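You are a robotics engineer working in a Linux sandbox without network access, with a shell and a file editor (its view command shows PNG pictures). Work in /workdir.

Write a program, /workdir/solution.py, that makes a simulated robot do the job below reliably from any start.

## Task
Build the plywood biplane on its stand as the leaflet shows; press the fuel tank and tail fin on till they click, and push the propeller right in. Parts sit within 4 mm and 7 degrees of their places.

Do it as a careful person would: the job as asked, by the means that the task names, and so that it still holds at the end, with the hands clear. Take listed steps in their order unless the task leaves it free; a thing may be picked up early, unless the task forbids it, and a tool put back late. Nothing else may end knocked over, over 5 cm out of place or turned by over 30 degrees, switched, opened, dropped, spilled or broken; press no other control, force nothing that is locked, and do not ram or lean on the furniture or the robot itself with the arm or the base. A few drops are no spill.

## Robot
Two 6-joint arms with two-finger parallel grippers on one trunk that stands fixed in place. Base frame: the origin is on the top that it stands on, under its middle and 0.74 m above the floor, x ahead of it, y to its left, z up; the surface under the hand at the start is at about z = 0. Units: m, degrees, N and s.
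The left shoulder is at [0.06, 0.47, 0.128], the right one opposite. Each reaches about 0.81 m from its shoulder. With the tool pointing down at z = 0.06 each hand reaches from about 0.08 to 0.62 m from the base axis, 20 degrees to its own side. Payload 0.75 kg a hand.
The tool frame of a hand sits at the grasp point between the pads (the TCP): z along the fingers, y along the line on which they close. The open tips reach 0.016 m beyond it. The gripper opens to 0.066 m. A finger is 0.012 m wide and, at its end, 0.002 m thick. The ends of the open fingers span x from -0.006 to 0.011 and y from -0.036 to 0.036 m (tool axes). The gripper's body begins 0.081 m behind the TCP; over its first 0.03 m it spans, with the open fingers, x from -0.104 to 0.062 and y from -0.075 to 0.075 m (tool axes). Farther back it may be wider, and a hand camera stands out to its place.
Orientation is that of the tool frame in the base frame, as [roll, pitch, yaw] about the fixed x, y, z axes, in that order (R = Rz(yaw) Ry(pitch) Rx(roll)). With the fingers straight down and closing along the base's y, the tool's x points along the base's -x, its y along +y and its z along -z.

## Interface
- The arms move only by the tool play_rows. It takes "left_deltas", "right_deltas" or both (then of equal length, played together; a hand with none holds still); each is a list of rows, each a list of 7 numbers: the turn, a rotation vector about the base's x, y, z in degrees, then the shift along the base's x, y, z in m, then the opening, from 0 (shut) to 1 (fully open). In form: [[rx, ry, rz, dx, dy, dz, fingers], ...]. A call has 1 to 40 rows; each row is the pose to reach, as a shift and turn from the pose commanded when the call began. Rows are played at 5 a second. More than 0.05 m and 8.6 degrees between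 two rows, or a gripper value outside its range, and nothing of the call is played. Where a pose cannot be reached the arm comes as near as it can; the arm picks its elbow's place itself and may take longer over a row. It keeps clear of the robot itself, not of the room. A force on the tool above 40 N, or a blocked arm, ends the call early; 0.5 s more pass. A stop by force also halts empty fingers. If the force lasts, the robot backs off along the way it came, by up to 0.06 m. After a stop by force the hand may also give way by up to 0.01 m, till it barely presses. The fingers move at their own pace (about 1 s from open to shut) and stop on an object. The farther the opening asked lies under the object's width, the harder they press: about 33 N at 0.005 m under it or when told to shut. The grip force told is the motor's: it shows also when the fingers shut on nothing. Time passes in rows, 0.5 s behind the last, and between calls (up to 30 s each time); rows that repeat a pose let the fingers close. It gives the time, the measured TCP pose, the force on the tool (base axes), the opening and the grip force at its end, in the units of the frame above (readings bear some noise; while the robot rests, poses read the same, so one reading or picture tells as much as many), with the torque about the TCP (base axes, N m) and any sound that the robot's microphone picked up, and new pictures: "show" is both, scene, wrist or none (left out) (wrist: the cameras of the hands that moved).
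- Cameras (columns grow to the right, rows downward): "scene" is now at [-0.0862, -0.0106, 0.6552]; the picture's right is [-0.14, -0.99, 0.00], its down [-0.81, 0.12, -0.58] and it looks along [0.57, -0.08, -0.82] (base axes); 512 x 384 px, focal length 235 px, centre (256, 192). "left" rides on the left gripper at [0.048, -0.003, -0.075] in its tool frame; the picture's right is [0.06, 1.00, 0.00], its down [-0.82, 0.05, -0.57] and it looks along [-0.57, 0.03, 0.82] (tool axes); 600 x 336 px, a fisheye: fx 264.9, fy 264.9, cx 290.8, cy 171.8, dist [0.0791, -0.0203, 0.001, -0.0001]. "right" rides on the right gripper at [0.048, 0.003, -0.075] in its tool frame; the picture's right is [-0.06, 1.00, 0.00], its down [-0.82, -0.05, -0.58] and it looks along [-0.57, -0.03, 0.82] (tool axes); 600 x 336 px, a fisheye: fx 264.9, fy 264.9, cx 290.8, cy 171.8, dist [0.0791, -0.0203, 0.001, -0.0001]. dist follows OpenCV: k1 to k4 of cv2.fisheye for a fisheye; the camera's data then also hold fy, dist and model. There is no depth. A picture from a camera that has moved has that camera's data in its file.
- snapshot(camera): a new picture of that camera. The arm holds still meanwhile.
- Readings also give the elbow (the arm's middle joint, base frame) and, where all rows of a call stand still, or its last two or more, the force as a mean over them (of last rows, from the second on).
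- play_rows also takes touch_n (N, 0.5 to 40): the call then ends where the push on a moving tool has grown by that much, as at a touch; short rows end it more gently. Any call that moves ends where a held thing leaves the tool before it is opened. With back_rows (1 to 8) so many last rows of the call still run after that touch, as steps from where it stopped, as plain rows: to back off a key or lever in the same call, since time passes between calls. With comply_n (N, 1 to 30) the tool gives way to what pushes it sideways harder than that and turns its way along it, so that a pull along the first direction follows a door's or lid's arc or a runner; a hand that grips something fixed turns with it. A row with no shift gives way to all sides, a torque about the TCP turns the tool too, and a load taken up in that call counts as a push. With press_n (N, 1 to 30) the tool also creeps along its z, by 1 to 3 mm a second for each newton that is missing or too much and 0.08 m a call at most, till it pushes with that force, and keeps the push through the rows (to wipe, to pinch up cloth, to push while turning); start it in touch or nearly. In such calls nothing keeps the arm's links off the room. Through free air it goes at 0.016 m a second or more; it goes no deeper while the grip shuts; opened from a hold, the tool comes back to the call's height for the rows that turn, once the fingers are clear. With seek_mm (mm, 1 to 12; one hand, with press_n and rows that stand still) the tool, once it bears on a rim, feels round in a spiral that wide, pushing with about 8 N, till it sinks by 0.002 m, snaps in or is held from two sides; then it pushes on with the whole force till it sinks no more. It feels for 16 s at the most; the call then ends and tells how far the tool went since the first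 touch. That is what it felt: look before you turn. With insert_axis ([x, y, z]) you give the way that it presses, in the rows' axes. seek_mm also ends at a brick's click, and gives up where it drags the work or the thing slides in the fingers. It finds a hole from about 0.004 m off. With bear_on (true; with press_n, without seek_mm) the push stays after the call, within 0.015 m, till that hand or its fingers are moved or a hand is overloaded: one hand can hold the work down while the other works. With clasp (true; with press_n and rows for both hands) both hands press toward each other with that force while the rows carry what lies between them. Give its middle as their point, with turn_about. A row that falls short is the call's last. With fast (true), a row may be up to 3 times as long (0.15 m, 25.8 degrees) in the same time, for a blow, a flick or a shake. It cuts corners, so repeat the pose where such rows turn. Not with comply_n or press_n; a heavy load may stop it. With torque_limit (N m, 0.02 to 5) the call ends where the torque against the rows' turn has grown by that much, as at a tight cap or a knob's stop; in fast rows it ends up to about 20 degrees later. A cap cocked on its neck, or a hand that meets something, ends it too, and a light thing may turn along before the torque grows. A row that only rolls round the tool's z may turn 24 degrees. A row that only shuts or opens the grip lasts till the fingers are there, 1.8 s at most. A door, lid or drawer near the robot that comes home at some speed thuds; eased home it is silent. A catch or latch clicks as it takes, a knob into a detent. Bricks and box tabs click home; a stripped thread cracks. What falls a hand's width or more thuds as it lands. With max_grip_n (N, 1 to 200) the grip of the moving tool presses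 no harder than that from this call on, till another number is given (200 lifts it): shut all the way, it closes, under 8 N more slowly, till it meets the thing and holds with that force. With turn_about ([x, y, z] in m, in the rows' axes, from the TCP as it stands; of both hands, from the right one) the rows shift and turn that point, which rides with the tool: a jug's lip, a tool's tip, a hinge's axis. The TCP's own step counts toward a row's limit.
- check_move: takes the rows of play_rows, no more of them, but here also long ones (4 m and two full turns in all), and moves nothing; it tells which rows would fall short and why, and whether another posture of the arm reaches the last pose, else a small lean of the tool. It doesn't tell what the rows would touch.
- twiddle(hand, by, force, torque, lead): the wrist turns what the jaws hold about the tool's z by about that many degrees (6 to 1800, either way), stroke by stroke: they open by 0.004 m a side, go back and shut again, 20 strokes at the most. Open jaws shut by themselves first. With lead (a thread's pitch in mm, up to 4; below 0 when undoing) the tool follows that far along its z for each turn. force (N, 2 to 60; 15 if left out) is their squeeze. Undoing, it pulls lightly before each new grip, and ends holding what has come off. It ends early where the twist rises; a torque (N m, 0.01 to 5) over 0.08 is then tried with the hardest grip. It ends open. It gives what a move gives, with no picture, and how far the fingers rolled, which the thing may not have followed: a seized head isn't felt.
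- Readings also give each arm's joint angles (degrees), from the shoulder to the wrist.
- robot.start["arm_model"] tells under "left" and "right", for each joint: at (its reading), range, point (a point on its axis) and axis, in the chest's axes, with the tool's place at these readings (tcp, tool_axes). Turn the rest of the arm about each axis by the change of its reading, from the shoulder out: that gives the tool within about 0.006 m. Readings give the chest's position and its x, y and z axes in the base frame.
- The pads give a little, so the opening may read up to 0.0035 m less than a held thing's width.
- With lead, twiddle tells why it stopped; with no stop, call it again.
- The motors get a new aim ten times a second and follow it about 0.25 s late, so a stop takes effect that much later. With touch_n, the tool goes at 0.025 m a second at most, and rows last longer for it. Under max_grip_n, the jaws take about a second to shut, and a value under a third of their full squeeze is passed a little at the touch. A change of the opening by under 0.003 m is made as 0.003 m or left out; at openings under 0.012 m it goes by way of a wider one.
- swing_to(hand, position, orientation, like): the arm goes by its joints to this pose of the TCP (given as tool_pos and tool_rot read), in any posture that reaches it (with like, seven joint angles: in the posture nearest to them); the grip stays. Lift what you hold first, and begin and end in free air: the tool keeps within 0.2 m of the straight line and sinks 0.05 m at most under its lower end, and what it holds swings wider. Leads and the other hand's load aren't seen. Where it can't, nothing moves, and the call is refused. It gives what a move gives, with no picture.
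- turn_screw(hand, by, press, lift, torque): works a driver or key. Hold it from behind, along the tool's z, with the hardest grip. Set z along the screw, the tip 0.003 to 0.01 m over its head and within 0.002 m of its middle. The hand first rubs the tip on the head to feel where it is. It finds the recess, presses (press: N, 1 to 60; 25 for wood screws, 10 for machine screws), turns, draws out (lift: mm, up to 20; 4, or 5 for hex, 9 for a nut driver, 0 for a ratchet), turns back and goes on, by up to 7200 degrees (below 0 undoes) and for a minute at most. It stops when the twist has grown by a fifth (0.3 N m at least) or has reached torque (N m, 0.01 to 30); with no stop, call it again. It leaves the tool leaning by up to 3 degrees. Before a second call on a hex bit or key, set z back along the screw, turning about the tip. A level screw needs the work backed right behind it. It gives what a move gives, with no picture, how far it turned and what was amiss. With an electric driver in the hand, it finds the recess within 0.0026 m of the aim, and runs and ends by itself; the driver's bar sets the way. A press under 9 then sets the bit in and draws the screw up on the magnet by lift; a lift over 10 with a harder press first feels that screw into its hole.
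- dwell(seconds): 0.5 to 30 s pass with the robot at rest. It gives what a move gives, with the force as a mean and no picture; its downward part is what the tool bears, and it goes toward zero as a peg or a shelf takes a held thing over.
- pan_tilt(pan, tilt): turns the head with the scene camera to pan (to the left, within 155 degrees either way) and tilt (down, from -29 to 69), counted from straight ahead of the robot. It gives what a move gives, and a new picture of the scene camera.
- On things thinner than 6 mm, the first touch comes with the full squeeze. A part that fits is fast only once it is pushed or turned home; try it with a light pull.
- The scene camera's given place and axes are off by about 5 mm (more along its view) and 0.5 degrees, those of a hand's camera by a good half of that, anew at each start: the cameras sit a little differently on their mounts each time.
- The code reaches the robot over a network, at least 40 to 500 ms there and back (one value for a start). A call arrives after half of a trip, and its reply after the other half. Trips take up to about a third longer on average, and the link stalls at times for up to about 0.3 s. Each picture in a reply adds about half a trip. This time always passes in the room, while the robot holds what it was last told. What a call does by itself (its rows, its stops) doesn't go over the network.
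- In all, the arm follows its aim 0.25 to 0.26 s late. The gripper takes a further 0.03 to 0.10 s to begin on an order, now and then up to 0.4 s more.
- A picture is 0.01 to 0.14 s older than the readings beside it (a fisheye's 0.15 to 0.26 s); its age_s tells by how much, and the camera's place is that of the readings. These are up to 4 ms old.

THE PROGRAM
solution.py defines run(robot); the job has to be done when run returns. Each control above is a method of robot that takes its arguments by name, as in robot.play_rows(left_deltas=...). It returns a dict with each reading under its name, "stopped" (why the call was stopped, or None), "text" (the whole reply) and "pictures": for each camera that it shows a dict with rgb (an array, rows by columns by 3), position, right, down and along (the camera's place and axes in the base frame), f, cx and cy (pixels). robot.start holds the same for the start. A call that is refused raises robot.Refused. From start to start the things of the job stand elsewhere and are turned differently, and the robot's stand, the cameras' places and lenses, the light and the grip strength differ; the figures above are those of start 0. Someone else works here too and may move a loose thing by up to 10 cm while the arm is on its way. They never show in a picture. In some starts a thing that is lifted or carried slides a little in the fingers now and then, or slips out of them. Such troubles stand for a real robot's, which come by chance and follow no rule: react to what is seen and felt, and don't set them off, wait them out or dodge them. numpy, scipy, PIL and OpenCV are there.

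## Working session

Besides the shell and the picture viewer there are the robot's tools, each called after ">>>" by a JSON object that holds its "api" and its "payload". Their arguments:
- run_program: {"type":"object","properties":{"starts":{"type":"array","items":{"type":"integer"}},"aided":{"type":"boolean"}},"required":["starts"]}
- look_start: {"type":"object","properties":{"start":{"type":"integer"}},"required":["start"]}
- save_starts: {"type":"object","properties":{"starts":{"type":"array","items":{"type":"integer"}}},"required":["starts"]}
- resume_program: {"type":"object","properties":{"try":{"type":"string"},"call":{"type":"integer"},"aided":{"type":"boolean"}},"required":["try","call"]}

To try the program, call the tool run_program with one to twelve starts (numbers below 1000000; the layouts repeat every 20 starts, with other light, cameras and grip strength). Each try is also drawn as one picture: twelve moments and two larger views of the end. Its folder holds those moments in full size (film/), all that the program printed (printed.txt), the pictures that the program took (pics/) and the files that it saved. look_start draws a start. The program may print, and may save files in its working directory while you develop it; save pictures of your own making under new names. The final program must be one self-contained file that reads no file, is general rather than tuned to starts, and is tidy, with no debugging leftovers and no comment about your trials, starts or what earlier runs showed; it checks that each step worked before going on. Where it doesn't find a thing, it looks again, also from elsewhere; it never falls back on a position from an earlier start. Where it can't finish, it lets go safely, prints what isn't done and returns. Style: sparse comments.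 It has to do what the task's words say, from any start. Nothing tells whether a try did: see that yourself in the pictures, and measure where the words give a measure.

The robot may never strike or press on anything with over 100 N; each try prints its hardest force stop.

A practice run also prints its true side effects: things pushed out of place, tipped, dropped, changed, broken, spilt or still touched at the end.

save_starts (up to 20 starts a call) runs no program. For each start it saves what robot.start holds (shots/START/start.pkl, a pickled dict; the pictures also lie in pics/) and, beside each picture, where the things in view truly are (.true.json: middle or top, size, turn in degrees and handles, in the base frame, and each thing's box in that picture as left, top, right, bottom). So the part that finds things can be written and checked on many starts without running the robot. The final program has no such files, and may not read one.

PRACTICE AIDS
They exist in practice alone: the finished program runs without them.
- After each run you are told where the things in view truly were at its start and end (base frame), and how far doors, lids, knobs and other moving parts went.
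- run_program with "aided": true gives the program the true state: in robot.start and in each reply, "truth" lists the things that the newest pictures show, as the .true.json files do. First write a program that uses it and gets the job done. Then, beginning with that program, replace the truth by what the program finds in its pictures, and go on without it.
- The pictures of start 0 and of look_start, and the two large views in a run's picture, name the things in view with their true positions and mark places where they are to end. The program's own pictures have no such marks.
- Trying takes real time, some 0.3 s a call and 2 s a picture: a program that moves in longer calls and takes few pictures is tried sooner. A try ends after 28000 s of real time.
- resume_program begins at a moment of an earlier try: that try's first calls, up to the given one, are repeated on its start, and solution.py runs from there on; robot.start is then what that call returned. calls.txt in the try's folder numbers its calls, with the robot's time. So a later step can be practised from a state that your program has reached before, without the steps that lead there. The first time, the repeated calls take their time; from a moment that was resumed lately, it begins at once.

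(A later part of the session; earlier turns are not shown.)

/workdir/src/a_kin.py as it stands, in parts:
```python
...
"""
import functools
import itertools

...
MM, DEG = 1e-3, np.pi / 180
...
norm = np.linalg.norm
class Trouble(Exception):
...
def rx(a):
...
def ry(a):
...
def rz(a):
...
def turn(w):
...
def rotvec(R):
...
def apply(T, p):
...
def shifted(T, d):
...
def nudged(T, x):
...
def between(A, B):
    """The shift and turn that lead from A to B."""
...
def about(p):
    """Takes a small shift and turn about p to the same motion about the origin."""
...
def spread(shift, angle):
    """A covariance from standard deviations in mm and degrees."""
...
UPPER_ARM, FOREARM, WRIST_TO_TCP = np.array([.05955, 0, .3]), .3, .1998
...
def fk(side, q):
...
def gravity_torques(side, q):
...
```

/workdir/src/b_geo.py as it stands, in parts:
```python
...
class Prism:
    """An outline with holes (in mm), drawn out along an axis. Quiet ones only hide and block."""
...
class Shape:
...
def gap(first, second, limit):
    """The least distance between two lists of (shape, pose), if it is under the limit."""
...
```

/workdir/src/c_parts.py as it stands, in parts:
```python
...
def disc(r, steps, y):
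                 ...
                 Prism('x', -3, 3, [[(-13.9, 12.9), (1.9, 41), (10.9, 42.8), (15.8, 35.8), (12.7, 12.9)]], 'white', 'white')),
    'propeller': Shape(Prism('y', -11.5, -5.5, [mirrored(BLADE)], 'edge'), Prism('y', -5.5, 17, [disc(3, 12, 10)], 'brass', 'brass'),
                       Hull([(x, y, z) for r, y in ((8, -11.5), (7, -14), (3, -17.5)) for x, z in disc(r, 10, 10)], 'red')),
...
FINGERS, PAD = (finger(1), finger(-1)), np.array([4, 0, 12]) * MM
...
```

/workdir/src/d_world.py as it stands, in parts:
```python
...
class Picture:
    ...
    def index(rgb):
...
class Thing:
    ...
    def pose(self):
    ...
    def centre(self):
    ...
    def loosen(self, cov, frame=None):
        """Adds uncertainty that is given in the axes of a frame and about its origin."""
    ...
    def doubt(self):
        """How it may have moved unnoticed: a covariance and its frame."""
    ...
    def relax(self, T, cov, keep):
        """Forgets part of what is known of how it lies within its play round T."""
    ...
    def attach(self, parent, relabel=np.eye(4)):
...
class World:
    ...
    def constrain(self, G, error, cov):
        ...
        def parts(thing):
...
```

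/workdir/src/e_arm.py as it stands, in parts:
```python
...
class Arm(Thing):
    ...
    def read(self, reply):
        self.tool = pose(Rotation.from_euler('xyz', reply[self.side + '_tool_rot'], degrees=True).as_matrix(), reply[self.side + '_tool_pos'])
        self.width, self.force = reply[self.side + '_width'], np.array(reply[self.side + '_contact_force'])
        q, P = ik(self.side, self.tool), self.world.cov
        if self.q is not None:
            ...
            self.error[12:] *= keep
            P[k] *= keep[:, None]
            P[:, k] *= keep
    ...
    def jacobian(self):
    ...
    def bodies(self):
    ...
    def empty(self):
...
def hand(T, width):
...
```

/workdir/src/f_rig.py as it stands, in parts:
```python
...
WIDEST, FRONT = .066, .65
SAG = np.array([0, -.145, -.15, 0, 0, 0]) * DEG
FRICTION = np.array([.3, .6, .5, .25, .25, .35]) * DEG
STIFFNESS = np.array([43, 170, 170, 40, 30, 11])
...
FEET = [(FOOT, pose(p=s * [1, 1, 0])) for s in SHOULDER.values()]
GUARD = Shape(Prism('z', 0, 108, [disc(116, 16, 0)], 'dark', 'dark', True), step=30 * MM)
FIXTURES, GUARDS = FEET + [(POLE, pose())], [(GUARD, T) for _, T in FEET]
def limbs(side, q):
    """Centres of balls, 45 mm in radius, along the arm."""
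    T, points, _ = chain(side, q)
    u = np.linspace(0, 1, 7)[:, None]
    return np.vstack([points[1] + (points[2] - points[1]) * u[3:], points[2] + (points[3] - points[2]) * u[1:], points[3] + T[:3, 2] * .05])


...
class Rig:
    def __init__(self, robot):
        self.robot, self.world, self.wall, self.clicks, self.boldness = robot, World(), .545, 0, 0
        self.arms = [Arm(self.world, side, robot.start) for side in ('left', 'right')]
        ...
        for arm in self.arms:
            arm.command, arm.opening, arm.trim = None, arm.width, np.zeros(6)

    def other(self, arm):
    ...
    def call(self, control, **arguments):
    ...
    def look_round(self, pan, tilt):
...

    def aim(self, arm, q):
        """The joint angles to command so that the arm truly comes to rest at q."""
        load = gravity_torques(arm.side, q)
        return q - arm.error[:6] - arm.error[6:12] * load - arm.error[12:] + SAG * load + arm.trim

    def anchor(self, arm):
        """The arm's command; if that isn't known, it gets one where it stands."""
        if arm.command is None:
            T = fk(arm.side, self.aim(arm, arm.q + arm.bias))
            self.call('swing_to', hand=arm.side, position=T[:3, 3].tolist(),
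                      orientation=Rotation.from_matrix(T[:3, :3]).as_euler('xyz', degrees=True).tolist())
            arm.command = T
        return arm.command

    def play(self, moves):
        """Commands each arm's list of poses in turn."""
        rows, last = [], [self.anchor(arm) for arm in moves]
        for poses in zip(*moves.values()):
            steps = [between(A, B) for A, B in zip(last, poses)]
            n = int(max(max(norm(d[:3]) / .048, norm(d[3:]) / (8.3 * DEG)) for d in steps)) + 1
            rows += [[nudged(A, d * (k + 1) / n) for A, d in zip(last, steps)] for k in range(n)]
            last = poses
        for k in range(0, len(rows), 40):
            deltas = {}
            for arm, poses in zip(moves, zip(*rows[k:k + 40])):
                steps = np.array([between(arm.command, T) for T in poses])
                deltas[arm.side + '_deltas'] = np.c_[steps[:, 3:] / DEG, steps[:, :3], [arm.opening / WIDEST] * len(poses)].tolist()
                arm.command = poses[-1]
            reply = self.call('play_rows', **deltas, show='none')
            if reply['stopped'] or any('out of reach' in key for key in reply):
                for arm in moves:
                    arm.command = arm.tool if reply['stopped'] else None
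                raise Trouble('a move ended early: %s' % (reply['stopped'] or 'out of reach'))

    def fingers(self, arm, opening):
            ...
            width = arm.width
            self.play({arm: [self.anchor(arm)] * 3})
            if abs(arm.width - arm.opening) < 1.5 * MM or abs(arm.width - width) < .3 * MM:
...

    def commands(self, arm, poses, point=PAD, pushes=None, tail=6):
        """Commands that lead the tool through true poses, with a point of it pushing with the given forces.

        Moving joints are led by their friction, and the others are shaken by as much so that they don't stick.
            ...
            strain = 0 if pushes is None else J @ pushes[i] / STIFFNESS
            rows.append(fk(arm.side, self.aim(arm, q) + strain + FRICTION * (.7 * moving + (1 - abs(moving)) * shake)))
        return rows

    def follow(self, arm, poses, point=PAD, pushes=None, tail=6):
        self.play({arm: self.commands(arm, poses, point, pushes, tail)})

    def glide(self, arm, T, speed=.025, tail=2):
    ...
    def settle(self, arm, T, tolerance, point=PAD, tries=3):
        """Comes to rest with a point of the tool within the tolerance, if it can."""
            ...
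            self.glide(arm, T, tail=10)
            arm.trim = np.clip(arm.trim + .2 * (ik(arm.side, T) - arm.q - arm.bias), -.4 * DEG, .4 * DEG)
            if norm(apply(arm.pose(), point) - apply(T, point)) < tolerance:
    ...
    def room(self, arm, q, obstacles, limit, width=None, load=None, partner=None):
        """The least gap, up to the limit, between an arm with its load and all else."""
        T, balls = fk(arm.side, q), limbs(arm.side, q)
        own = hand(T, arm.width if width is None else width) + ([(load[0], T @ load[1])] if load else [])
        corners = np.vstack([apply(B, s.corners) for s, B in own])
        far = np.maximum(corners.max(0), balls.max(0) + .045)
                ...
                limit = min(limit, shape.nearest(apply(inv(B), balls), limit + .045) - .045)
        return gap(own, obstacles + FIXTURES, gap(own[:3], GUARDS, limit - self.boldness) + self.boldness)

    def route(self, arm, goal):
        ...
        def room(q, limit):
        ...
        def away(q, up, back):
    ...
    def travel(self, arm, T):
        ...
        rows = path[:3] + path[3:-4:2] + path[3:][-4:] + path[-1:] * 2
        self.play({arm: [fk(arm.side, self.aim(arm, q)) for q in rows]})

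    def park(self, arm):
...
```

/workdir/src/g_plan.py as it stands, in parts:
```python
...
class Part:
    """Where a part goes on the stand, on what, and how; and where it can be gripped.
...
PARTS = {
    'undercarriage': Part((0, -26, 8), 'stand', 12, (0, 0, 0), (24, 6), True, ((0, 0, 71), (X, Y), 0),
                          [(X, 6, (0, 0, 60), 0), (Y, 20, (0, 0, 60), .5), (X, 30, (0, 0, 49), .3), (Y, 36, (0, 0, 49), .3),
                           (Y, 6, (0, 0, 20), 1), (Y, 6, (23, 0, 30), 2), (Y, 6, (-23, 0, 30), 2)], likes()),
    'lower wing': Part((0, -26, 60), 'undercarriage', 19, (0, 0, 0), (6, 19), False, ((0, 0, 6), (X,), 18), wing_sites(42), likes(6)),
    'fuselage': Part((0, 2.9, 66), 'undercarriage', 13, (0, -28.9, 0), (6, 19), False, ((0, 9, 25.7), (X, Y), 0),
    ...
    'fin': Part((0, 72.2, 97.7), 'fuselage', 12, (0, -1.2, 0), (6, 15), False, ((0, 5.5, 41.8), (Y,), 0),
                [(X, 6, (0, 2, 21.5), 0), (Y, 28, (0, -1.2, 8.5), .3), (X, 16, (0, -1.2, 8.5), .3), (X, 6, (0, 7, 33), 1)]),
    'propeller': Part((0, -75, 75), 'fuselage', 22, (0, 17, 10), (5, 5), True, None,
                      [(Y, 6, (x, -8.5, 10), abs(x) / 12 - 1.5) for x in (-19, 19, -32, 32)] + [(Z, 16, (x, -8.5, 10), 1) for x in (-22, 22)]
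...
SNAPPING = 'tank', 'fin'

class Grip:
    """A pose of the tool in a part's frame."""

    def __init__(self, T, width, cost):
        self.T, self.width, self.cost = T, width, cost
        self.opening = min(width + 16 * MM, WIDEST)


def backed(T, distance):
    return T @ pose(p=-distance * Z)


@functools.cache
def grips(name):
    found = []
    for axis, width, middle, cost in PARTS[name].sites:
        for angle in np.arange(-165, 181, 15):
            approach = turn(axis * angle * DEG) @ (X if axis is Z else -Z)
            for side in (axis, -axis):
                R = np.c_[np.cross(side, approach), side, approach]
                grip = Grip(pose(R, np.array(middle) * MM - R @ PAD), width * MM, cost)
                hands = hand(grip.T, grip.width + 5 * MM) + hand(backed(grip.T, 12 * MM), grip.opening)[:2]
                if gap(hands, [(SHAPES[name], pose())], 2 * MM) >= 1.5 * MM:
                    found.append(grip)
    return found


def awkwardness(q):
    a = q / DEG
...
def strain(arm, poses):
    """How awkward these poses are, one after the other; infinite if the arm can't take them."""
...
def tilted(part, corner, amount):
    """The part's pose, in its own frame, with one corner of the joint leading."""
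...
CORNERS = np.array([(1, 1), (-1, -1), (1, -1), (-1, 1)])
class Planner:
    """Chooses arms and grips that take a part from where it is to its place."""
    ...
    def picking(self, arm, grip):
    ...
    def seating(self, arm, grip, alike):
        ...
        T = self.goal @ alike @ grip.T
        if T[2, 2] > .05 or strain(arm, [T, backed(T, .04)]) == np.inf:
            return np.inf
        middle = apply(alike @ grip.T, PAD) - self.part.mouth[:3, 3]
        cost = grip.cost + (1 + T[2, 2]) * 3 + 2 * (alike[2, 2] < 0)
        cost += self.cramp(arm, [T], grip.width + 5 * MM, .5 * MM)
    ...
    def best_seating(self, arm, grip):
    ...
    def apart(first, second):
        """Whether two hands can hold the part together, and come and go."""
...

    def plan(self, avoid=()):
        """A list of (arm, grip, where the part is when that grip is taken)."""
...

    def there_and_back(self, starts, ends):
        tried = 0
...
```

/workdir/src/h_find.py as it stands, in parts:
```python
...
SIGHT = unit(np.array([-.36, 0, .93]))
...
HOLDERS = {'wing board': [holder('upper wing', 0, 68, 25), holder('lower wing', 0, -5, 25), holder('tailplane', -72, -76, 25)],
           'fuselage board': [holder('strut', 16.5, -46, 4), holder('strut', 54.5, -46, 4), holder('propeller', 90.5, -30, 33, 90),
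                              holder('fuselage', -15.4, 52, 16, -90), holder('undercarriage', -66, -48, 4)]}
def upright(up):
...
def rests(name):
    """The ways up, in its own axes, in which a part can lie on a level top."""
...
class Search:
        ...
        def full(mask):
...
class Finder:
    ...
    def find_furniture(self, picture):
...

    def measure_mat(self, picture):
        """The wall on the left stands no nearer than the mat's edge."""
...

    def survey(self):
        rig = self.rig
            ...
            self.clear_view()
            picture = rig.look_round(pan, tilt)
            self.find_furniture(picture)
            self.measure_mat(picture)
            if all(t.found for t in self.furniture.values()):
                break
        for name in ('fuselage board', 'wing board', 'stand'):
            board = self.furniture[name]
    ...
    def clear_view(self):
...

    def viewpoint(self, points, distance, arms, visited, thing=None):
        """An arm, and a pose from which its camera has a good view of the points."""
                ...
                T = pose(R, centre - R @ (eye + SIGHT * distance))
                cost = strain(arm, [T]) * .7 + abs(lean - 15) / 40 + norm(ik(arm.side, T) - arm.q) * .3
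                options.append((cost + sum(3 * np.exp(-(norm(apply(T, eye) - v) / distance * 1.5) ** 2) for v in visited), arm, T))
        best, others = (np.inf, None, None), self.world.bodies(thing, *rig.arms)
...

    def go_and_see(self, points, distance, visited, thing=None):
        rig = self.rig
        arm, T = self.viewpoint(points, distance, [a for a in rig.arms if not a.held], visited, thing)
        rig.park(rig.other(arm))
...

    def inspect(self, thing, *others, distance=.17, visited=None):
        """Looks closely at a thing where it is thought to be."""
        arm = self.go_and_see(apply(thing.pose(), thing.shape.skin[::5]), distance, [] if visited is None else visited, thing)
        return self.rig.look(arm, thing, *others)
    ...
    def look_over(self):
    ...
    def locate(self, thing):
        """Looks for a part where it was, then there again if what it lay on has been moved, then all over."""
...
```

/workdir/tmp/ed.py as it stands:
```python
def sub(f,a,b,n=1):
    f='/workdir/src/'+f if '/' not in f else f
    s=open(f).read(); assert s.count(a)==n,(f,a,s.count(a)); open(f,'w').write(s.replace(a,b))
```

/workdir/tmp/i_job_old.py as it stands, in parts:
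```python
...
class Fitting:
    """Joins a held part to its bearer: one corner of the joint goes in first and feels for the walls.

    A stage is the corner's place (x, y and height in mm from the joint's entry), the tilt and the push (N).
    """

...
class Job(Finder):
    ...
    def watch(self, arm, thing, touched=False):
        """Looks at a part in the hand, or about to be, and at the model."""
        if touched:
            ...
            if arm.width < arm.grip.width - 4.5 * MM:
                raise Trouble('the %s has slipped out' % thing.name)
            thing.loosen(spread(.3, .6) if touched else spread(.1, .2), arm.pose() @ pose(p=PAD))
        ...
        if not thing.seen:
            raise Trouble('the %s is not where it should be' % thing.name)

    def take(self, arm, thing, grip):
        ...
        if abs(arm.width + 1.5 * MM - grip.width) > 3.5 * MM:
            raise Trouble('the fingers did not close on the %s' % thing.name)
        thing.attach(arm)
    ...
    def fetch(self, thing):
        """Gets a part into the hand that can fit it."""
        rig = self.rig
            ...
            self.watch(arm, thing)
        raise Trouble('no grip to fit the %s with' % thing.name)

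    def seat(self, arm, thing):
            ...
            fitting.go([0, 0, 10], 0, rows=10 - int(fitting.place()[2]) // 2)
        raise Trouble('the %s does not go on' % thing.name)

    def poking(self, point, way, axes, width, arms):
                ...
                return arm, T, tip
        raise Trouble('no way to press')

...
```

```bash
cd /workdir && cp -r src src_023 && cat > tmp/e30.py <<'EOF'
from ed import sub
# ---- arm / rig
sub('e_arm.py',"""        self.width, self.force = reply[self.side + '_width'], np.array(reply[self.side + '_contact_force'])
""","""        self.width, self.joints = reply[self.side + '_width'], list(reply[self.side + '_joint angles'])
""")
sub('f_rig.py',"SAG = np.array([0, -.145, -.15, 0, 0, 0]) * DEG\n","SAG = np.array([0, -.1, -.15, -.5, -.39, 0]) * DEG\nSTOPS = np.array([[-174, -103, 3, -174, -125, -174], [174, 69.5, 177, 174, 125.5, 174]]) * DEG\n")
sub('f_rig.py',"""    u = np.linspace(0, 1, 7)[:, None]
    return np.vstack([points[1] + (points[2] - points[1]) * u[3:], points[2] + (points[3] - points[2]) * u[1:], points[3] + T[:3, 2] * .05])
""","""    u, upper = np.linspace(0, 1, 7)[:, None], rz(q[0]) @ ry(q[1]) @ (UPPER_ARM * Z)
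    return np.vstack([points[1] + upper * u[3:], points[2] + (points[3] - points[2]) * u, points[3] + T[:3, 2] * .05])
""")
sub('f_rig.py',"robot, World(), .545, 0, 0","robot, World(), .565, 0, 0")
sub('f_rig.py',"arm.command, arm.opening, arm.trim = None, arm.width, np.zeros(6)","arm.command, arm.adrift, arm.opening, arm.trim = arm.tool, True, arm.width, np.array([0, -.24, -.06, 0, 0, 0]) * DEG")
sub('f_rig.py','''    def aim(self, arm, q):
        """The joint angles to command so that the arm truly comes to rest at q."""
        load = gravity_torques(arm.side, q)
        return q - arm.error[:6] - arm.error[6:12] * load - arm.error[12:] + SAG * load + arm.trim

    def anchor(self, arm):
        """The arm's command; if that isn't known, it gets one where it stands."""
        if arm.command is None:
            T = fk(arm.side, self.aim(arm, arm.q + arm.bias))
            self.call('swing_to', hand=arm.side, position=T[:3, 3].tolist(),
                      orientation=Rotation.from_matrix(T[:3, :3]).as_euler('xyz', degrees=True).tolist())
            arm.command = T
        return arm.command
''','''    def aim(self, arm, q, lead=0):
        """The pose to command so that the arm truly comes to rest at the joint angles q."""
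        load = gravity_torques(arm.side, q)
        return fk(arm.side, np.clip(q - arm.error[:6] - arm.error[6:12] * load - arm.error[12:] + SAG * load + arm.trim + lead, *STOPS))

    def anchor(self, arm):
        """The arm's command; if that isn't known exactly, it gets one where it stands."""
        if arm.adrift:
            T = self.aim(arm, arm.q + arm.bias)
            with contextlib.suppress(self.robot.Refused):
                reply = self.call('swing_to', hand=arm.side, position=T[:3, 3].tolist(), like=arm.joints,
                                  orientation=Rotation.from_matrix(T[:3, :3]).as_euler('xyz', degrees=True).tolist())
                arm.command, arm.adrift = arm.tool if reply['stopped'] else T, bool(reply['stopped'])
        return arm.command
''')
sub('a_kin.py',"import functools\n","import contextlib\nimport functools\n")
sub('f_rig.py',"arm.command = arm.tool if reply['stopped'] else None","arm.command, arm.adrift = arm.tool, True")
sub('f_rig.py',"rows.append(fk(arm.side, self.aim(arm, q) + strain + FRICTION * (.7 * moving + (1 - abs(moving)) * shake)))","rows.append(self.aim(arm, q, strain + FRICTION * (.7 * moving + (1 - abs(moving)) * shake)))")
sub('f_rig.py',"-.4 * DEG, .4 * DEG)","-.6 * DEG, .6 * DEG)")
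sub('f_rig.py',"[fk(arm.side, self.aim(arm, q)) for q in rows]","[self.aim(arm, q) for q in rows]")
sub('f_rig.py',"""        T, balls = fk(arm.side, q), limbs(arm.side, q)
        own = hand(T, arm.width if width is None else width) + ([(load[0], T @ load[1])] if load else [])
""","""        T, balls, width = fk(arm.side, q), limbs(arm.side, q), arm.width if width is None else width
        own = hand(T, width) + ([(load[0], T @ load[1])] if load else [])
""")
sub('f_rig.py',"""        return gap(own, obstacles + FIXTURES, gap(own[:3], GUARDS, limit - self.boldness) + self.boldness)
""","""        if min(norm(corners - B[:3, 3] - .05 * Z, axis=1).min() for _, B in GUARDS) < .2:
            limit = gap(hand(self.aim(arm, q), width), GUARDS, limit - self.boldness) + self.boldness
        return gap(own, obstacles + FIXTURES, limit)
""")
sub('f_rig.py',"GUARD = Shape(","# The robot refuses to take a hand into this zone round either foot.\nGUARD = Shape(")
# merge commands() into follow()
sub('f_rig.py','''    def commands(self, arm, poses, point=PAD, pushes=None, tail=6):
        """Commands that lead the tool through true poses, with a point of it pushing with the given forces.
''','''    def follow(self, arm, poses, point=PAD, pushes=None, tail=6):
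        """Leads the tool through true poses, with a point of it pushing with the given forces.
''')
sub('f_rig.py','''        return rows

    def follow(self, arm, poses, point=PAD, pushes=None, tail=6):
        self.play({arm: self.commands(arm, poses, point, pushes, tail)})
''','''        self.play(arm, rows)
''')
sub('f_rig.py','''    def play(self, moves):
        """Commands each arm's list of poses in turn."""
        rows, last = [], [self.anchor(arm) for arm in moves]
        for poses in zip(*moves.values()):
            steps = [between(A, B) for A, B in zip(last, poses)]
            n = int(max(max(norm(d[:3]) / .048, norm(d[3:]) / (8.3 * DEG)) for d in steps)) + 1
            rows += [[nudged(A, d * (k + 1) / n) for A, d in zip(last, steps)] for k in range(n)]
            last = poses
        for k in range(0, len(rows), 40):
            deltas = {}
            for arm, poses in zip(moves, zip(*rows[k:k + 40])):
                steps = np.array([between(arm.command, T) for T in poses])
                deltas[arm.side + '_deltas'] = np.c_[steps[:, 3:] / DEG, steps[:, :3], [arm.opening / WIDEST] * len(poses)].tolist()
                arm.command = poses[-1]
            reply = self.call('play_rows', **deltas, show='none')
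            if reply['stopped'] or any('out of reach' in key for key in reply):
                for arm in moves:
                    arm.command, arm.adrift = arm.tool, True
                raise Trouble('a move ended early: %s' % (reply['stopped'] or 'out of reach'))
''','''    def play(self, arm, poses):
        rows = []
        for A, B in zip([self.anchor(arm), *poses], poses):
            d = between(A, B)
            n = int(max(norm(d[:3]) / .048, norm(d[3:]) / (8.3 * DEG))) + 1
            rows += [nudged(A, d * (k + 1) / n) for k in range(n)]
        for k in range(0, len(rows), 40):
            steps = np.array([between(arm.command, T) for T in rows[k:k + 40]])
            deltas = np.c_[steps[:, 3:] / DEG, steps[:, :3], [arm.opening / WIDEST] * len(steps)].tolist()
            reply = self.call('play_rows', **{arm.side + '_deltas': deltas}, show='none')
            arm.command = rows[k + len(steps) - 1]
            if reply['stopped'] or any('out of reach' in key for key in reply):
                arm.command, arm.adrift = arm.tool, True
                raise Trouble('a move ended early: %s' % (reply['stopped'] or 'out of reach'))
''')
sub('f_rig.py',"self.play({arm: [self.anchor(arm)] * 3})","self.play(arm, [self.anchor(arm)] * 3)")
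sub('f_rig.py',"self.play({arm: [self.aim(arm, q) for q in rows]})","self.play(arm, [self.aim(arm, q) for q in rows])")
# ---- wall
s=open('/workdir/src/h_find.py').read(); a=s.index('    def measure_mat'); b=s.index('    def survey'); open('/workdir/src/h_find.py','w').write(s[:a]+s[b:])
sub('h_find.py',"""            picture = rig.look_round(pan, tilt)
            self.find_furniture(picture)
            self.measure_mat(picture)
            if all(t.found for t in self.furniture.values()):
                break
""","""            self.find_furniture(rig.look_round(pan, tilt))
            if all(t.found for t in self.furniture.values()):
                break
        # The wall on the left leaves a margin beside the boards.
        rig.wall = max([rig.wall] + [apply(T, s.corners)[:, 1].max() + .13 for name in HOLDERS for s, T in self.furniture[name].bodies()])
        self.world.mat[:, 1] = rig.wall - 1.2, rig.wall - .02
""")
# ---- parts
sub('c_parts.py',"Prism('y', -5.5, 17, [disc(3, 12, 10)], 'brass', 'brass')","Prism('y', -5.5, 17, [disc(2.8, 12, 10)], 'brass', 'brass')")
sub('g_plan.py',"'propeller': Part((0, -75, 75),","'propeller': Part((0, -75, 76),")
sub('g_plan.py',"(X, 6, (0, 7, 33), 1)]),","(X, 6, (0, 7, 33), 1)]\n                + [(rx(-18.5 * DEG) @ Y, 21, (x, 1.5, 24), np.inf) for x in (-1.5, 1.5)] + [(Z, 42.3, (x, 6.5, 21), np.inf) for x in (-2.5, 2.5)]),")
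EOF
cd tmp && python3 e30.py; cat wall.py | head -40
```

```text
import sys; sys.path[:0]=['/workdir/src','/workdir/tmp']
from dev import *
from h_find import *
ims=[]
for st in range(20):
    d=start(st)['pictures']['scene']; V=Camera.stated(d); pic=Picture(d,Camera(World(),'c',V,np.eye(6))); sc=380
    u,v=np.meshgrid(np.arange(230),np.arange(230)); p=np.stack([.7-v/sc,.9-u/sc,0*u],-1)
    q=apply(inv(V),p); uv=pic.project(q); im=(pic.sample(uv)*pic.within(uv,0)[...,None]).astype(np.uint8)[...,::-1].copy()
    for y in (.5,.6,.7): im[::4,int((.9-y)*sc)]=(0,0,255)
    B=[t for t in truth(st) if t['name'].startswith('wing parts')][0]; top=apply(tpose(B),SHAPES['wing board'].corners)[:,1].max()
    cv2.putText(im,'%d  %.0f'%(st,top*1e3),(3,14),0,.5,(255,0,0),1); ims.append(im)
tile(ims,5,'/workdir/tmp/o.png')
```

```bash
cd /workdir && cat > tmp/e31.py <<'EOF'
from ed import sub
s=open('/workdir/src/g_plan.py').read()
a=s.index('class Grip:'); b=s.index('def awkwardness')
s=s[:a]+'''class Grip:
    """A pose of the tool in a part's frame."""

    def __init__(self, T, width, cost, margin=16 * MM, askew=0):
        self.T, self.width, self.cost, self.askew = T, width, cost, askew
        self.opening = min(width + margin, WIDEST)


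def backed(T, distance):
    return T @ pose(p=-distance * Z)


@functools.cache
def grips(name, tight=False):
    """The grips on a part. Those for tight places open less, and may be askew."""
    found, body = [], [(SHAPES[name], pose())]
    for (axis, width, middle, cost), angle, sign in itertools.product(PARTS[name].sites, range(-165, 181, 15), (1, -1)):
        approach = turn(axis * angle * DEG) @ (X if axis[2] else -Z)
        frame = pose(np.c_[np.cross(sign * axis, approach), sign * axis, approach], np.array(middle) * MM)
        if gap(hand(frame @ pose(p=-PAD), (width + 5) * MM), body, 2 * MM) >= 1.5 * MM:
            for askew in (0, -8, 8) if tight else (0,):
                grip = Grip(frame @ pose(rx(askew * DEG)) @ pose(p=-PAD), width * MM, cost, (8 if tight else 16) * MM, abs(askew))
                if gap(hand(grip.T, grip.opening)[:2] + hand(backed(grip.T, 12 * MM), grip.opening)[:2], body, 2 * MM) >= 1.5 * MM:
                    found.append(grip)
    return found


'''+s[b:]
a=s.index('    def plan(self'); b=s.index('    def there_and_back')
s=s[:a]+'''    def picks(self, tight, avoid=()):
        """The ways to pick the part up as (cost, arm, grip), the best first."""
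        self.rig.boldness = 6 * MM * tight
        found = [(self.picking(arm, grip) + grip.askew / 8 + avoid.count((arm, grip)), arm, grip)
                 for arm in self.rig.arms for grip in grips(self.thing.name, tight)]
        return sorted((f for f in found if f[0] < np.inf), key=lambda f: f[0])

    def any_pick(self, avoid=()):
        picks = self.picks(False, avoid) or self.picks(True, avoid)
        if not picks:
            raise Trouble('no way to pick the %s up' % self.thing.name)
        return picks[0][1:]

    def first_grip(self, avoid):
        """The arm and grip to begin with; failing a whole plan, any that gets the part out of its corner."""
        for tight in (False, True):
            plan = self.plan(self.picks(tight, avoid)[:150])
            if plan:
                return plan[0][:2]
        return self.any_pick(avoid)

    def plan(self, starts):
        """A list of (arm, grip, where the part is when that grip is taken), from one of the starts on."""
        plans = [(cost + self.best_seating(arm, grip)[0], [(arm, grip, None)]) for cost, arm, grip in starts]
        best = min(plans, key=lambda p: p[0], default=(np.inf, None))
        if best[0] > 7 and starts:
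            ends = [(self.best_seating(arm, grip)[0], arm, grip) for arm in self.rig.arms for grip in grips(self.thing.name)]
            ends = sorted((e for e in ends if e[0] < np.inf), key=lambda e: e[0])
            pairs = sorted(((a[0] + b[0] + 3, a, b) for a in starts for b in ends if a[1] is not b[1]), key=lambda p: p[0])
            tried = 0
            for cost, (_, giver, first), (_, taker, second) in pairs[:1500]:
                if cost + 1.5 > best[0] or tried > 25:
                    break
                if self.apart(first, second):
                    tried += 1
                    extra, H = self.meeting(giver, first, second)
                    if cost + extra < best[0]:
                        best = cost + extra, [(giver, first, None), (taker, second, H)]
            if best[0] == np.inf:
                best = self.there_and_back(starts, ends)
        self.cost = best[0]
        return best[1]

'''+s[b:]
open('/workdir/src/g_plan.py','w').write(s)
sub('g_plan.py',"""        if T[2, 2] > .05 or strain(arm, [T, backed(T, .04)]) == np.inf:
""","""        if T[2, 2] > .05 or grip.cost + strain(arm, [T, backed(T, .04)]) == np.inf:
""")
sub('g_plan.py',"        middle = apply(alike @ grip.T, PAD) - self.part.mouth[:3, 3]\n","")
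# viewpoints from a wanted side
sub('h_find.py',"def viewpoint(self, points, distance, arms, visited, thing=None):","def viewpoint(self, points, distance, arms, visited, thing, side):")
sub('h_find.py',"+ norm(ik(arm.side, T) - arm.q) * .3\n","+ norm(ik(arm.side, T) - arm.q) * .3 + 4 * (R @ SIGHT) @ side\n")
sub('h_find.py',"def go_and_see(self, points, distance, visited, thing=None):","def go_and_see(self, points, distance, visited, thing=None, side=0 * Z):")
sub('h_find.py',"if not a.held], visited, thing)","if not a.held], visited, thing, side)")
sub('h_find.py','''def inspect(self, thing, *others, distance=.17, visited=None):
        """Looks closely at a thing where it is thought to be."""''','''def inspect(self, thing, *others, distance=.17, visited=None, side=0 * Z):
        """Looks closely at a thing where it is thought to be, if possible from the given side."""''')
sub('h_find.py',"[] if visited is None else visited, thing)","[] if visited is None else visited, thing, side)")
EOF
cd tmp && python3 e31.py && cat > ../src/i_job.py <<'EOF'
from h_find import *
# ---------------------------------------------------------------- the job

LOOSENESS = spread(np.array([.2, .2, .3]), np.array([.5, 1.1, .6]))


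class Fitting:
    """Joins a held part to its bearer: one corner of the joint goes in first and feels for the walls.

    A stage is the corner's place (x, y and height in mm from the joint's entry), the tilt and the push (N).
    """

    def __init__(self, job, arm, thing, corner):
        self.job, self.rig, self.arm, self.thing, self.part, self.corner = job, job.rig, arm, thing, PARTS[thing.name], corner
        self.axes, self.tip = self.part.mouth[:3, :3], apply(self.part.mouth, np.r_[corner * self.part.size / 2, 0])
        self.inward, self.depth = corner * (1 if self.part.male else -1), self.part.depth / MM
        self.stage, self.entered, self.fixed = np.r_[self.place(), 0, 0, 0, 0], False, None
        # The stand slides under a firm push from the front, and the lower wing dips under a strut.
        self.firmness = .35 if thing is job.propeller else 1
        self.lean, self.dip = (1.25 if corner[0] * thing.place[0, 3] > 0 else .8, 1.5) if thing in job.struts else (1, 0)

    def tool(self, stage):
        goal = self.job.goal(self.thing, self.entered) if self.fixed is None else self.job.stand.pose() @ self.fixed
        shift = self.axes @ (stage[:3] * MM + self.part.depth * Z)
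        return goal @ pose(p=shift) @ tilted(self.part, self.corner, stage[3] * self.lean) @ inv(self.thing.T)

    def place(self):
        return ((apply(inv(self.job.goal(self.thing)) @ self.thing.pose(), self.tip) - self.tip) @ self.axes - self.part.depth * Z) / MM

    def go(self, place, tilt, push=(0, 0, 0), rows=8, tail=4):
        stage = np.r_[place, tilt, push]
        stages = np.linspace(self.stage, stage, rows + 1)[1:]
        pushes = self.firmness * stages[:, 4:] @ (self.job.goal(self.thing)[:3, :3] @ self.axes).T
        self.rig.follow(self.arm, [self.tool(s) for s in stages], apply(self.thing.T, self.tip), pushes, tail)
        self.stage = stage

    def push(self, force, rows=8, tail=4):
        self.go([0, 0, -self.depth], 0, -force * Z, rows, tail)

    def look(self, touched=True):
        bearer = self.job.bearer(self.thing)
        self.job.watch(self.arm, self.thing, touched, bearer)
        if not (bearer.seen or self.job.stand.seen):
            raise Trouble('the %s is not where it should be' % bearer.name)
        return self.place()

    def hover(self):
        rig, arm, aside = self.rig, self.arm, -2.6 * self.inward
        self.stage = np.r_[aside, 14, 1, 0, 0, 0]
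        if norm(self.place()) > 40:
            rig.travel(arm, self.tool(self.stage + [0, 0, 20, 0, 0, 0, 0]))
            self.look(False)
        rig.glide(arm, self.tool(self.stage), tail=4)
        self.look(False)
        self.stage[2] = 4
        for _ in range(3):
            rig.settle(arm, self.tool(self.stage), MM, apply(self.thing.T, self.tip), 1)
            if abs(self.look(False)[:2] - aside).max() < 1.3:
                break

    def enter(self):
        self.hover()
        if self.dip:
            self.fixed = inv(self.job.stand.pose()) @ self.job.goal(self.thing)
        self.go(np.r_[self.stage[:2], -.5 - self.dip], 1, -2 * Z)
        beyond = np.full(2, .6)
        for rows in (12, 6, 6, 6):
            self.go(np.r_[beyond * self.inward, -1 - self.dip], 1, np.r_[.2 * self.inward, -2], rows)
            place = self.look()
            short = -place[:2] * self.inward
            if place[2] < (-2.3 if short.max() < .7 else -3.4) or short.min() < -2:
                break
            beyond += np.clip(short + .8, 0, 2)
        self.stage[:3], self.fixed = place, None
        return place[2] < -2.2

    def slide(self):
        x, y, z = self.stage[:3]
        self.go([x / 2, y / 2, z - .5], 0, np.r_[.1 * self.inward, -2], rows=10)
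        height = self.look()[2] + self.depth
        self.entered = True
        if self.thing is self.job.upper_wing and height < self.depth - 1:
            # Lifted clear, the struts stand upright again.
            self.go([0, 0, 10 - self.depth], 0, rows=5, tail=8)
            self.look()
            self.go([0, 0, 5 - self.depth], 0, -Z, rows=6, tail=6)
            return self.look()[2] + self.depth < 9
        for force in (2.5, 4, 6):
            if height < (3.3 if self.thing.name in SNAPPING else 1) or height > self.depth - 1:
                break
            self.stage[2] = height - self.depth
            self.push(force, 6 + int(height), 6)
            height = self.look()[2] + self.depth
        return height < min(4, self.depth / 2)

    def withdraw(self):
        """Draws the part out; if its bearer comes along, puts both back."""
        self.go([0, 0, 10], 0, rows=10 - int(self.place()[2]) // 2)
        if self.look()[2] > 0:
            return True
        self.entered = True
        self.push(2.5, 20, 6)
        return False

    def finish(self):
        job, thing = self.job, self.thing
        if thing.name in SNAPPING and self.place()[2] + self.depth < 5:
            for force in (11, 17, 24):
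                if not job.clicked(thing):
                    self.push(force)
            self.push(1)
        if thing is job.propeller:
            self.push(2.5)
        else:
            self.rig.glide(self.arm, self.arm.pose(), tail=6)
        job.leave(thing)
        job.release(self.arm)
        job.watch(self.arm, thing, True, job.bearer(thing))


class Job(Finder):
    def __init__(self, robot):
        super().__init__(Rig(robot))
        self.stand, self.done, self.tried, self.attempt = self.furniture['stand'], [], [], 0
        _, self.lower_wing, self.fuselage, *self.struts, self.upper_wing, _, _, _, self.propeller = self.parts
        self.stand.place = pose()
        for thing in self.parts:
            thing.place, thing.clicks, thing.stuck = PARTS[thing.name].place.copy(), np.inf, False
        self.struts[1].place[0, 3] *= -1

    def bearer(self, thing):
        return next(t for t in [self.stand] + self.parts if t.name == PARTS[thing.name].on)

    def goal(self, thing, upright=False):
        """Where a part belongs: on its bearer as that stands, or as it would stand if nothing tilted it."""
        bearer = self.lower_wing if upright and thing is self.upper_wing else self.bearer(thing)
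        T = bearer.pose()
        if upright and bearer is not self.stand:
            mouth = PARTS[bearer.name].mouth
            G = self.goal(bearer, True) @ mouth
            T = G @ pose(rz(rotvec((inv(G) @ T @ mouth)[:3, :3])[2])) @ inv(mouth)
        return T @ inv(bearer.place) @ thing.place

    def model(self, count=None):
        """The bodies of the first parts in their places."""
        return [(p.shape, self.stand.pose() @ p.place) for p in self.parts[:count]]

    def misfit(self, thing):
        """How far a part's joint is aside, short of home and turned; the propeller's spin is told apart."""
        mouth = PARTS[thing.name].mouth
        d = between(pose(), inv(self.goal(thing) @ mouth) @ thing.pose() @ mouth)
        return norm(d[:2]), d[2], norm(d[3:5] if thing is self.propeller else d[3:]), abs(d[5])

    def joined(self, thing):
        aside, short, turned, _ = self.misfit(thing)
        return aside < 4 * MM and -4 * MM < short < PARTS[thing.name].depth - MM and turned < 12 * DEG

    def home(self, thing, tolerance, angle=5 * DEG):
        return thing.seen and self.joined(thing) and self.misfit(thing)[1] < tolerance and self.misfit(thing)[2] < angle

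    def clicked(self, thing):
        return thing.name in SNAPPING and self.rig.clicks > thing.clicks

    def shaken(self):
        self.stand.loosen(spread(np.array([1, 1, .01]), np.array([.02, .02, .5])))
        for thing in self.done:
            thing.relax(inv(thing.parent.place) @ thing.place, LOOSENESS, .7)

    def watch(self, arm, thing, touched=False, *others):
        """Looks at a part in the hand, or about to be, and at the model."""
        if touched:
            self.shaken()
        if thing is arm.held:
            if arm.empty():
                raise Trouble('the %s has slipped out' % thing.name)
            thing.loosen(spread(.3, .6) if touched else spread(.1, .2), arm.pose() @ pose(p=PAD))
        self.rig.look(arm, thing, self.stand, *others)
        if not thing.seen:
            raise Trouble('the %s is not where it should be' % thing.name)

    # ------------------------------------------------------------ handling

    def take(self, arm, thing, grip):
        rig = self.rig

        def target(back=0.):
            return backed(thing.pose() @ grip.T, back)

        self.tried.append((arm, grip))
        if thing.parent not in rig.arms:
            rig.park(rig.other(arm))
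        rig.fingers(arm, grip.opening)
        rig.travel(arm, target(.05))
        self.watch(arm, thing)
        rig.glide(arm, target(.024), tail=4)
        self.watch(arm, thing)
        rig.settle(arm, target(), 1.2 * MM, tries=2)
        rig.fingers(arm, 0)
        if abs(arm.width + 1.5 * MM - grip.width) > (3.5 + grip.askew / 4) * MM:
            raise Trouble('the fingers did not close on the %s' % thing.name)
        thing.attach(arm)
        thing.loosen(*thing.doubt())
        thing.loosen(spread(1.5, 2 + X * grip.askew * .6), arm.pose() @ pose(p=PAD))
        arm.held, arm.grip, thing.stuck = thing, grip, False
        self.world.constrain(about(-apply(target(), PAD))[:3].T.dot(arm.pose()[:3, 1])[None] @ (thing.jacobian() - arm.jacobian()),
                             -apply(thing.T @ grip.T, PAD)[1:2], np.eye(1) * (.4 * MM) ** 2)

    def pick(self, arm, thing, grip):
        self.take(arm, thing, grip)
        self.retreat(arm)
        self.watch(arm, thing)

    def release(self, arm):
        arm.held = None
        self.rig.fingers(arm, arm.width + 13 * MM)
        self.rig.glide(arm, backed(arm.pose(), .04))

    def retreat(self, arm):
        """Draws a hand, with what it holds, back from what is near."""
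        rig, thing = self.rig, arm.held
        if thing:
            way = self.goal(thing)[:3, :3] @ PARTS[thing.name].out if self.joined(thing) else Z
            return rig.glide(arm, shifted(arm.pose(), .04 * way))
        if arm.opening == 0 and arm.width > 2 * MM:
            rig.fingers(arm, arm.width + 13 * MM)
        if rig.room(arm, arm.q + arm.bias, self.world.bodies(arm), .02) < .015:
            rig.glide(arm, backed(arm.pose(), .04))

    def leave(self, thing):
        """Notes that a part is left on its joint, down which it may slide."""
        short, part = max(self.misfit(thing)[1], 0), PARTS[thing.name]
        thing.attach(self.bearer(thing))
        thing.T = shifted(thing.T, -short / 2 * part.out * (part.out @ Z))
        thing.loosen(spread(.4 + Z * (1 + short / MM / 2), 1.5 + Z * 5 * (thing is self.propeller)), thing.pose() @ part.mouth)

    def put_down(self, arm):
        """Lays a held part on a free spot of the table."""
        rig, thing, options = self.rig, arm.held, []
        others, R = self.world.bodies(arm, thing), thing.pose()[:3, :3]
        shunned = np.array([apply(self.stand.pose(), self.upper_wing.place[:3, 3]), *SHOULDER.values()])[:, :2]
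        for up, yaw in itertools.product([*rests(thing.name), R[2]], range(-180, 180, 30)):
            level = rz(yaw * DEG) @ upright(R @ up) @ R
            tipping = 6 * all(up @ rest < .99 for rest in rests(thing.name))
            for x, y in itertools.product(np.arange(.12, .46, .055), np.arange(-.33, .34, .055)):
                T = pose(level, (x, y, 2 * MM - (thing.shape.corners @ level[2]).min())) @ inv(thing.T)
                crowding = 40 * np.maximum([.18, .24, .24] - norm(shunned - (x, y), axis=1), 0).sum()
                options.append((strain(arm, [T]) + 2 * T[2, 2] + tipping + crowding + 2 * norm(between(arm.pose(), T)[:3]), T))
        for margin in (.04, .015):
            for cost, T in sorted(options, key=lambda o: o[0]):
                free = cost < np.inf and gap([(thing.shape, T @ thing.T)], others + FIXTURES, margin) >= margin
                if free and rig.room(arm, ik(arm.side, T), others, .002, arm.width + .013) > 0:
                    rig.travel(arm, shifted(T, .03 * Z))
                    rig.glide(arm, T, tail=6)
                    thing.attach(None)
                    thing.loosen(spread(3, 5))
                    return self.release(arm)
        raise Trouble('no place to lay the %s down' % thing.name)

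    def move_aside(self, thing):
        if thing.parent not in self.rig.arms:
            self.locate(thing)
            arm, grip = Planner(self.rig, thing, self.goal(thing)).any_pick(self.tried)
            self.pick(arm, thing, grip)
        self.put_down(thing.parent)
        self.locate(thing)

    def make_room(self):
        """Moves loose parts aside that the growing model would put out of reach."""
        for k, thing in enumerate(self.parts):
            if k > len(self.done) and thing.parent is None and thing.found and norm(thing.centre() - self.stand.centre()) < .25:
                planner = Planner(self.rig, thing, self.goal(thing))
                if planner.picks(False) or planner.picks(True):
                    planner.obstacles = self.world.bodies(*self.parts[:k + 1], *self.rig.arms) + self.model(k)
                    if not planner.picks(False):
                        self.persist(self.move_aside, thing)

    def fetch(self, thing):
        """Gets a part into the hand that can fit it."""
        rig = self.rig
        for _ in range(7):
            planner, giver = Planner(rig, thing, self.goal(thing)), thing.parent
            if giver not in rig.arms:
                arm, grip = planner.first_grip(self.tried)
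                self.pick(arm, thing, grip)
                continue
            plan = planner.plan([(0, giver, Grip(inv(thing.T), giver.grip.width, giver.grip.cost))])
            if not plan:
                self.move_aside(thing)
            elif len(plan) == 1:
                return giver
            else:
                arm, grip, meeting = plan[1]
                rig.travel(giver, meeting @ inv(thing.T))
                self.watch(giver, thing)
                self.take(arm, thing, grip)
                rig.glide(giver, giver.pose(), tail=6)
                self.release(giver)
                rig.park(giver)
                self.watch(arm, thing)
        raise Trouble('no grip to fit the %s with' % thing.name)

    # ------------------------------------------------------------ building

    def seat(self, arm, thing):
        planner = Planner(self.rig, thing, self.goal(thing))
        alike = planner.best_seating(arm, Grip(inv(thing.T), arm.grip.width, 0))[1]
        thing.attach(arm, inv(alike))
        corners = planner.corners(arm, Grip(inv(thing.T), arm.grip.width, 0), self.goal(thing))
        for _, corner in (corners * 5)[:5]:
            fitting = Fitting(self, arm, thing, corner)
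            if fitting.enter() and fitting.slide() or not fitting.withdraw():
                return fitting.finish()
        raise Trouble('the %s does not go on' % thing.name)

    def poking(self, point, axes, width):
        """An arm, and a pose in which its fingertips, open along one of the axes, can press down on a point."""
        options, obstacles = [], self.world.bodies(*self.rig.arms)
        for arm, axis, sign, lean in itertools.product(self.rig.arms, axes, (1, -1), range(-45, 46, 15)):
            approach = turn(axis * lean * DEG) @ -Z
            R = np.c_[np.cross(axis * sign, approach), axis * sign, approach]
            tip = np.array([4 - 4.9 * np.sign(round(R[2, 0], 2)), 0, 16]) * MM
            T = pose(R, point - R @ tip)
            options.append((strain(arm, [T, shifted(T, .03 * Z)]) + abs(lean) / 15, arm, T, tip))
        for cost, arm, T, tip in sorted(options, key=lambda o: o[0]):
            if cost < np.inf and all(self.rig.room(arm, ik(arm.side, shifted(T, up * Z)), obstacles, .004, width) > .002 for up in (.004, .03)):
                return arm, T, tip
        raise Trouble('no way to press')

    def press(self, thing, forces):
        """Presses a part down with the fingertips, harder each time, till it clicks."""
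        rig, (point, axes, width) = self.rig, PARTS[thing.name].spot
        point, width = np.array(point) * MM, width * MM
        arm, T, tip = self.poking(apply(thing.pose(), point), [self.stand.pose()[:3, :3] @ axis for axis in axes], width)

        def target(height=0.):
            return shifted(T, apply(thing.pose(), point) - apply(T, tip) + height * Z)

        rig.park(rig.other(arm))
        rig.travel(arm, target(.03))
        self.watch(arm, thing, True)
        rig.fingers(arm, width)
        rig.glide(arm, target(.008), tail=4)
        rig.look(arm, thing)
        rig.settle(arm, target(.003), MM, tip, 2)
        for before, force in zip([0, *forces], forces):
            rig.follow(arm, [target()] * 8, tip, np.outer(np.linspace(before, force, 8), -Z), 4)
            if self.clicked(thing):
                break
        rig.follow(arm, [target()] * 8, tip, np.outer(np.linspace(force, 0, 8), -Z), 0)
        rig.glide(arm, target(.03))
        self.shaken()
        self.leave(thing)
        self.inspect(thing, self.bearer(thing))

    def bed_down(self, thing):
        if not self.home(thing, 1.5 * MM):
            self.inspect(thing, self.bearer(thing))
        if thing.seen and self.joined(thing) and not self.home(thing, 1.5 * MM):
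            self.press(thing, (6,))
        return self.home(thing, 2.3 * MM)

    def snap_on(self, thing):
        for forces in ((12, 19, 26), (22, 29)):
            if not self.clicked(thing) and thing.seen and self.joined(thing):
                self.press(thing, forces)
        return self.clicked(thing) or self.home(thing, MM)

    def push_in(self, thing):
        """Grips the propeller again where it sits till it is level and right in."""
        for tries_left in (2, 1, 0):
            self.inspect(thing, self.fuselage, side=-self.stand.pose()[:3, 1])
            if not (tries_left and thing.seen and self.joined(thing)) or self.home(thing, 1.2 * MM) and self.misfit(thing)[3] < 5 * DEG:
                return self.home(thing, 2.3 * MM, 7 * DEG)
            arm, grip = Planner(self.rig, thing, self.goal(thing)).first_grip(self.tried)
            self.take(arm, thing, grip)
            self.watch(arm, thing, True, self.fuselage)
            fitting = Fitting(self, arm, thing, CORNERS[0])
            self.rig.glide(arm, fitting.tool(fitting.stage), speed=.008)
            fitting.push(2.5)
            fitting.look()
            fitting.finish()

    def fit(self, thing):
        if thing.parent in self.rig.arms:
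            self.regain(thing)
        if not self.clicked(thing):
            if thing.parent not in self.rig.arms:
                self.locate(thing)
            if thing.parent is not self.bearer(thing) or thing.stuck or not self.joined(thing):
                self.seat(self.fetch(thing), thing)
        if not (self.snap_on if thing.name in SNAPPING else self.push_in if thing is self.propeller else self.bed_down)(thing):
            thing.stuck = True
            raise Trouble('the %s is not home' % thing.name)
        thing.relax(inv(thing.parent.place) @ thing.place, LOOSENESS, .5)
        self.done.append(thing)

    def level(self, fuselage):
        """Presses the fuselage down if a strut has tipped the wing under it."""
        if abs((inv(self.stand.pose()) @ self.lower_wing.pose())[2, 0]) > np.sin(2.5 * DEG):
            self.press(fuselage, (6,))

    def audit(self, thing):
        """Strikes a fitted part off the list if no look finds it in its place."""
        visited = []
        while not (self.home(thing, 3 * MM, 7 * DEG) and thing.fit.support > .6):
            if len(visited) == 3:
                return self.done.remove(thing)
            self.inspect(thing, self.bearer(thing), visited=visited)

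    def build(self, last=10):
        for _ in range(2 * len(self.parts)):
            thing = next((t for t in self.parts[:last] if t not in self.done), None)
            if thing is None:
                break
            if thing in self.struts and self.upper_wing in self.done:
                self.done.remove(self.upper_wing)
                self.persist(self.move_aside, self.upper_wing)
            if thing in (self.lower_wing, self.upper_wing):
                self.make_room()
            thing.clicks = self.rig.clicks
            self.persist(self.fit, thing)
            if thing in self.struts:
                self.persist(self.level, self.fuselage)
            if thing in (*self.struts, self.upper_wing):
                for strut in [t for t in self.struts if t in self.done]:
                    self.persist(self.audit, strut)
        for thing in self.done[::-1]:
            self.persist(self.audit, thing)

    # ------------------------------------------------------------ mishaps

    def persist(self, action, thing, attempts=10):
        self.tried = []
        for self.attempt in range(attempts):
            try:
                if self.attempt:
                    self.recover(thing)
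                return action(thing)
            except (Trouble, self.rig.robot.Refused, np.linalg.LinAlgError) as trouble:
                print(trouble)
        raise Trouble('giving up on the %s' % thing.name)

    def recover(self, thing):
        """Finds out what the hands still hold, and gets them clear."""
        rig = self.rig
        rig.call('dwell', seconds=1)
        holders = [arm for arm in rig.arms if arm.held and not arm.empty() and not self.clicked(thing)]
        for arm in rig.arms:
            arm.held = thing if arm in holders and (arm is thing.parent or thing.parent not in holders) else None
            if arm.held and arm is not thing.parent:
                thing.attach(arm)
        if thing.parent in rig.arms and not holders:
            if self.joined(thing) or self.clicked(thing):
                self.leave(thing)
            else:
                thing.attach(None)
                thing.found = False
        for arm in sorted(rig.arms, key=lambda arm: arm.held is not None):
            if arm.held is None or rig.room(arm, arm.q + arm.bias, self.world.bodies(arm, thing), .03, load=(thing.shape, thing.T)) < .03:
                self.retreat(arm)
        if holders:
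            self.look_over()

    def regain(self, thing):
        """Sees how a part lies in the hand; if that fails, or after several mishaps, lays it down."""
        arm = thing.parent
        thing.loosen(*thing.doubt())
        self.rig.look(arm, thing)
        if self.attempt % 3 == 0 or not thing.seen:
            self.put_down(arm)

    def let_go(self, thing):
        if not self.attempt:
            self.recover(thing)
        if thing.parent in self.rig.arms:
            self.put_down(thing.parent)

    def withdraw(self):
        """Lays down what is still held and takes the hands away."""
        for thing in self.parts:
            if thing.parent in self.rig.arms:
                with contextlib.suppress(Trouble):
                    self.persist(self.let_go, thing, 3)
        with contextlib.suppress(Trouble):
            self.persist(lambda _: self.clear_view(), self.propeller, 3)


def run(robot):
    job = Job(robot)
    try:
        job.persist(lambda _: job.survey(), job.parts[0], 3)
        job.build()
    except Trouble as trouble:
        print(trouble)
    job.withdraw()
    missing = [thing.name for thing in job.parts if thing not in job.done]
    print('Not done: ' + ', '.join(missing) if missing else 'The biplane is built.')
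EOF
```

```text
(no output)
```

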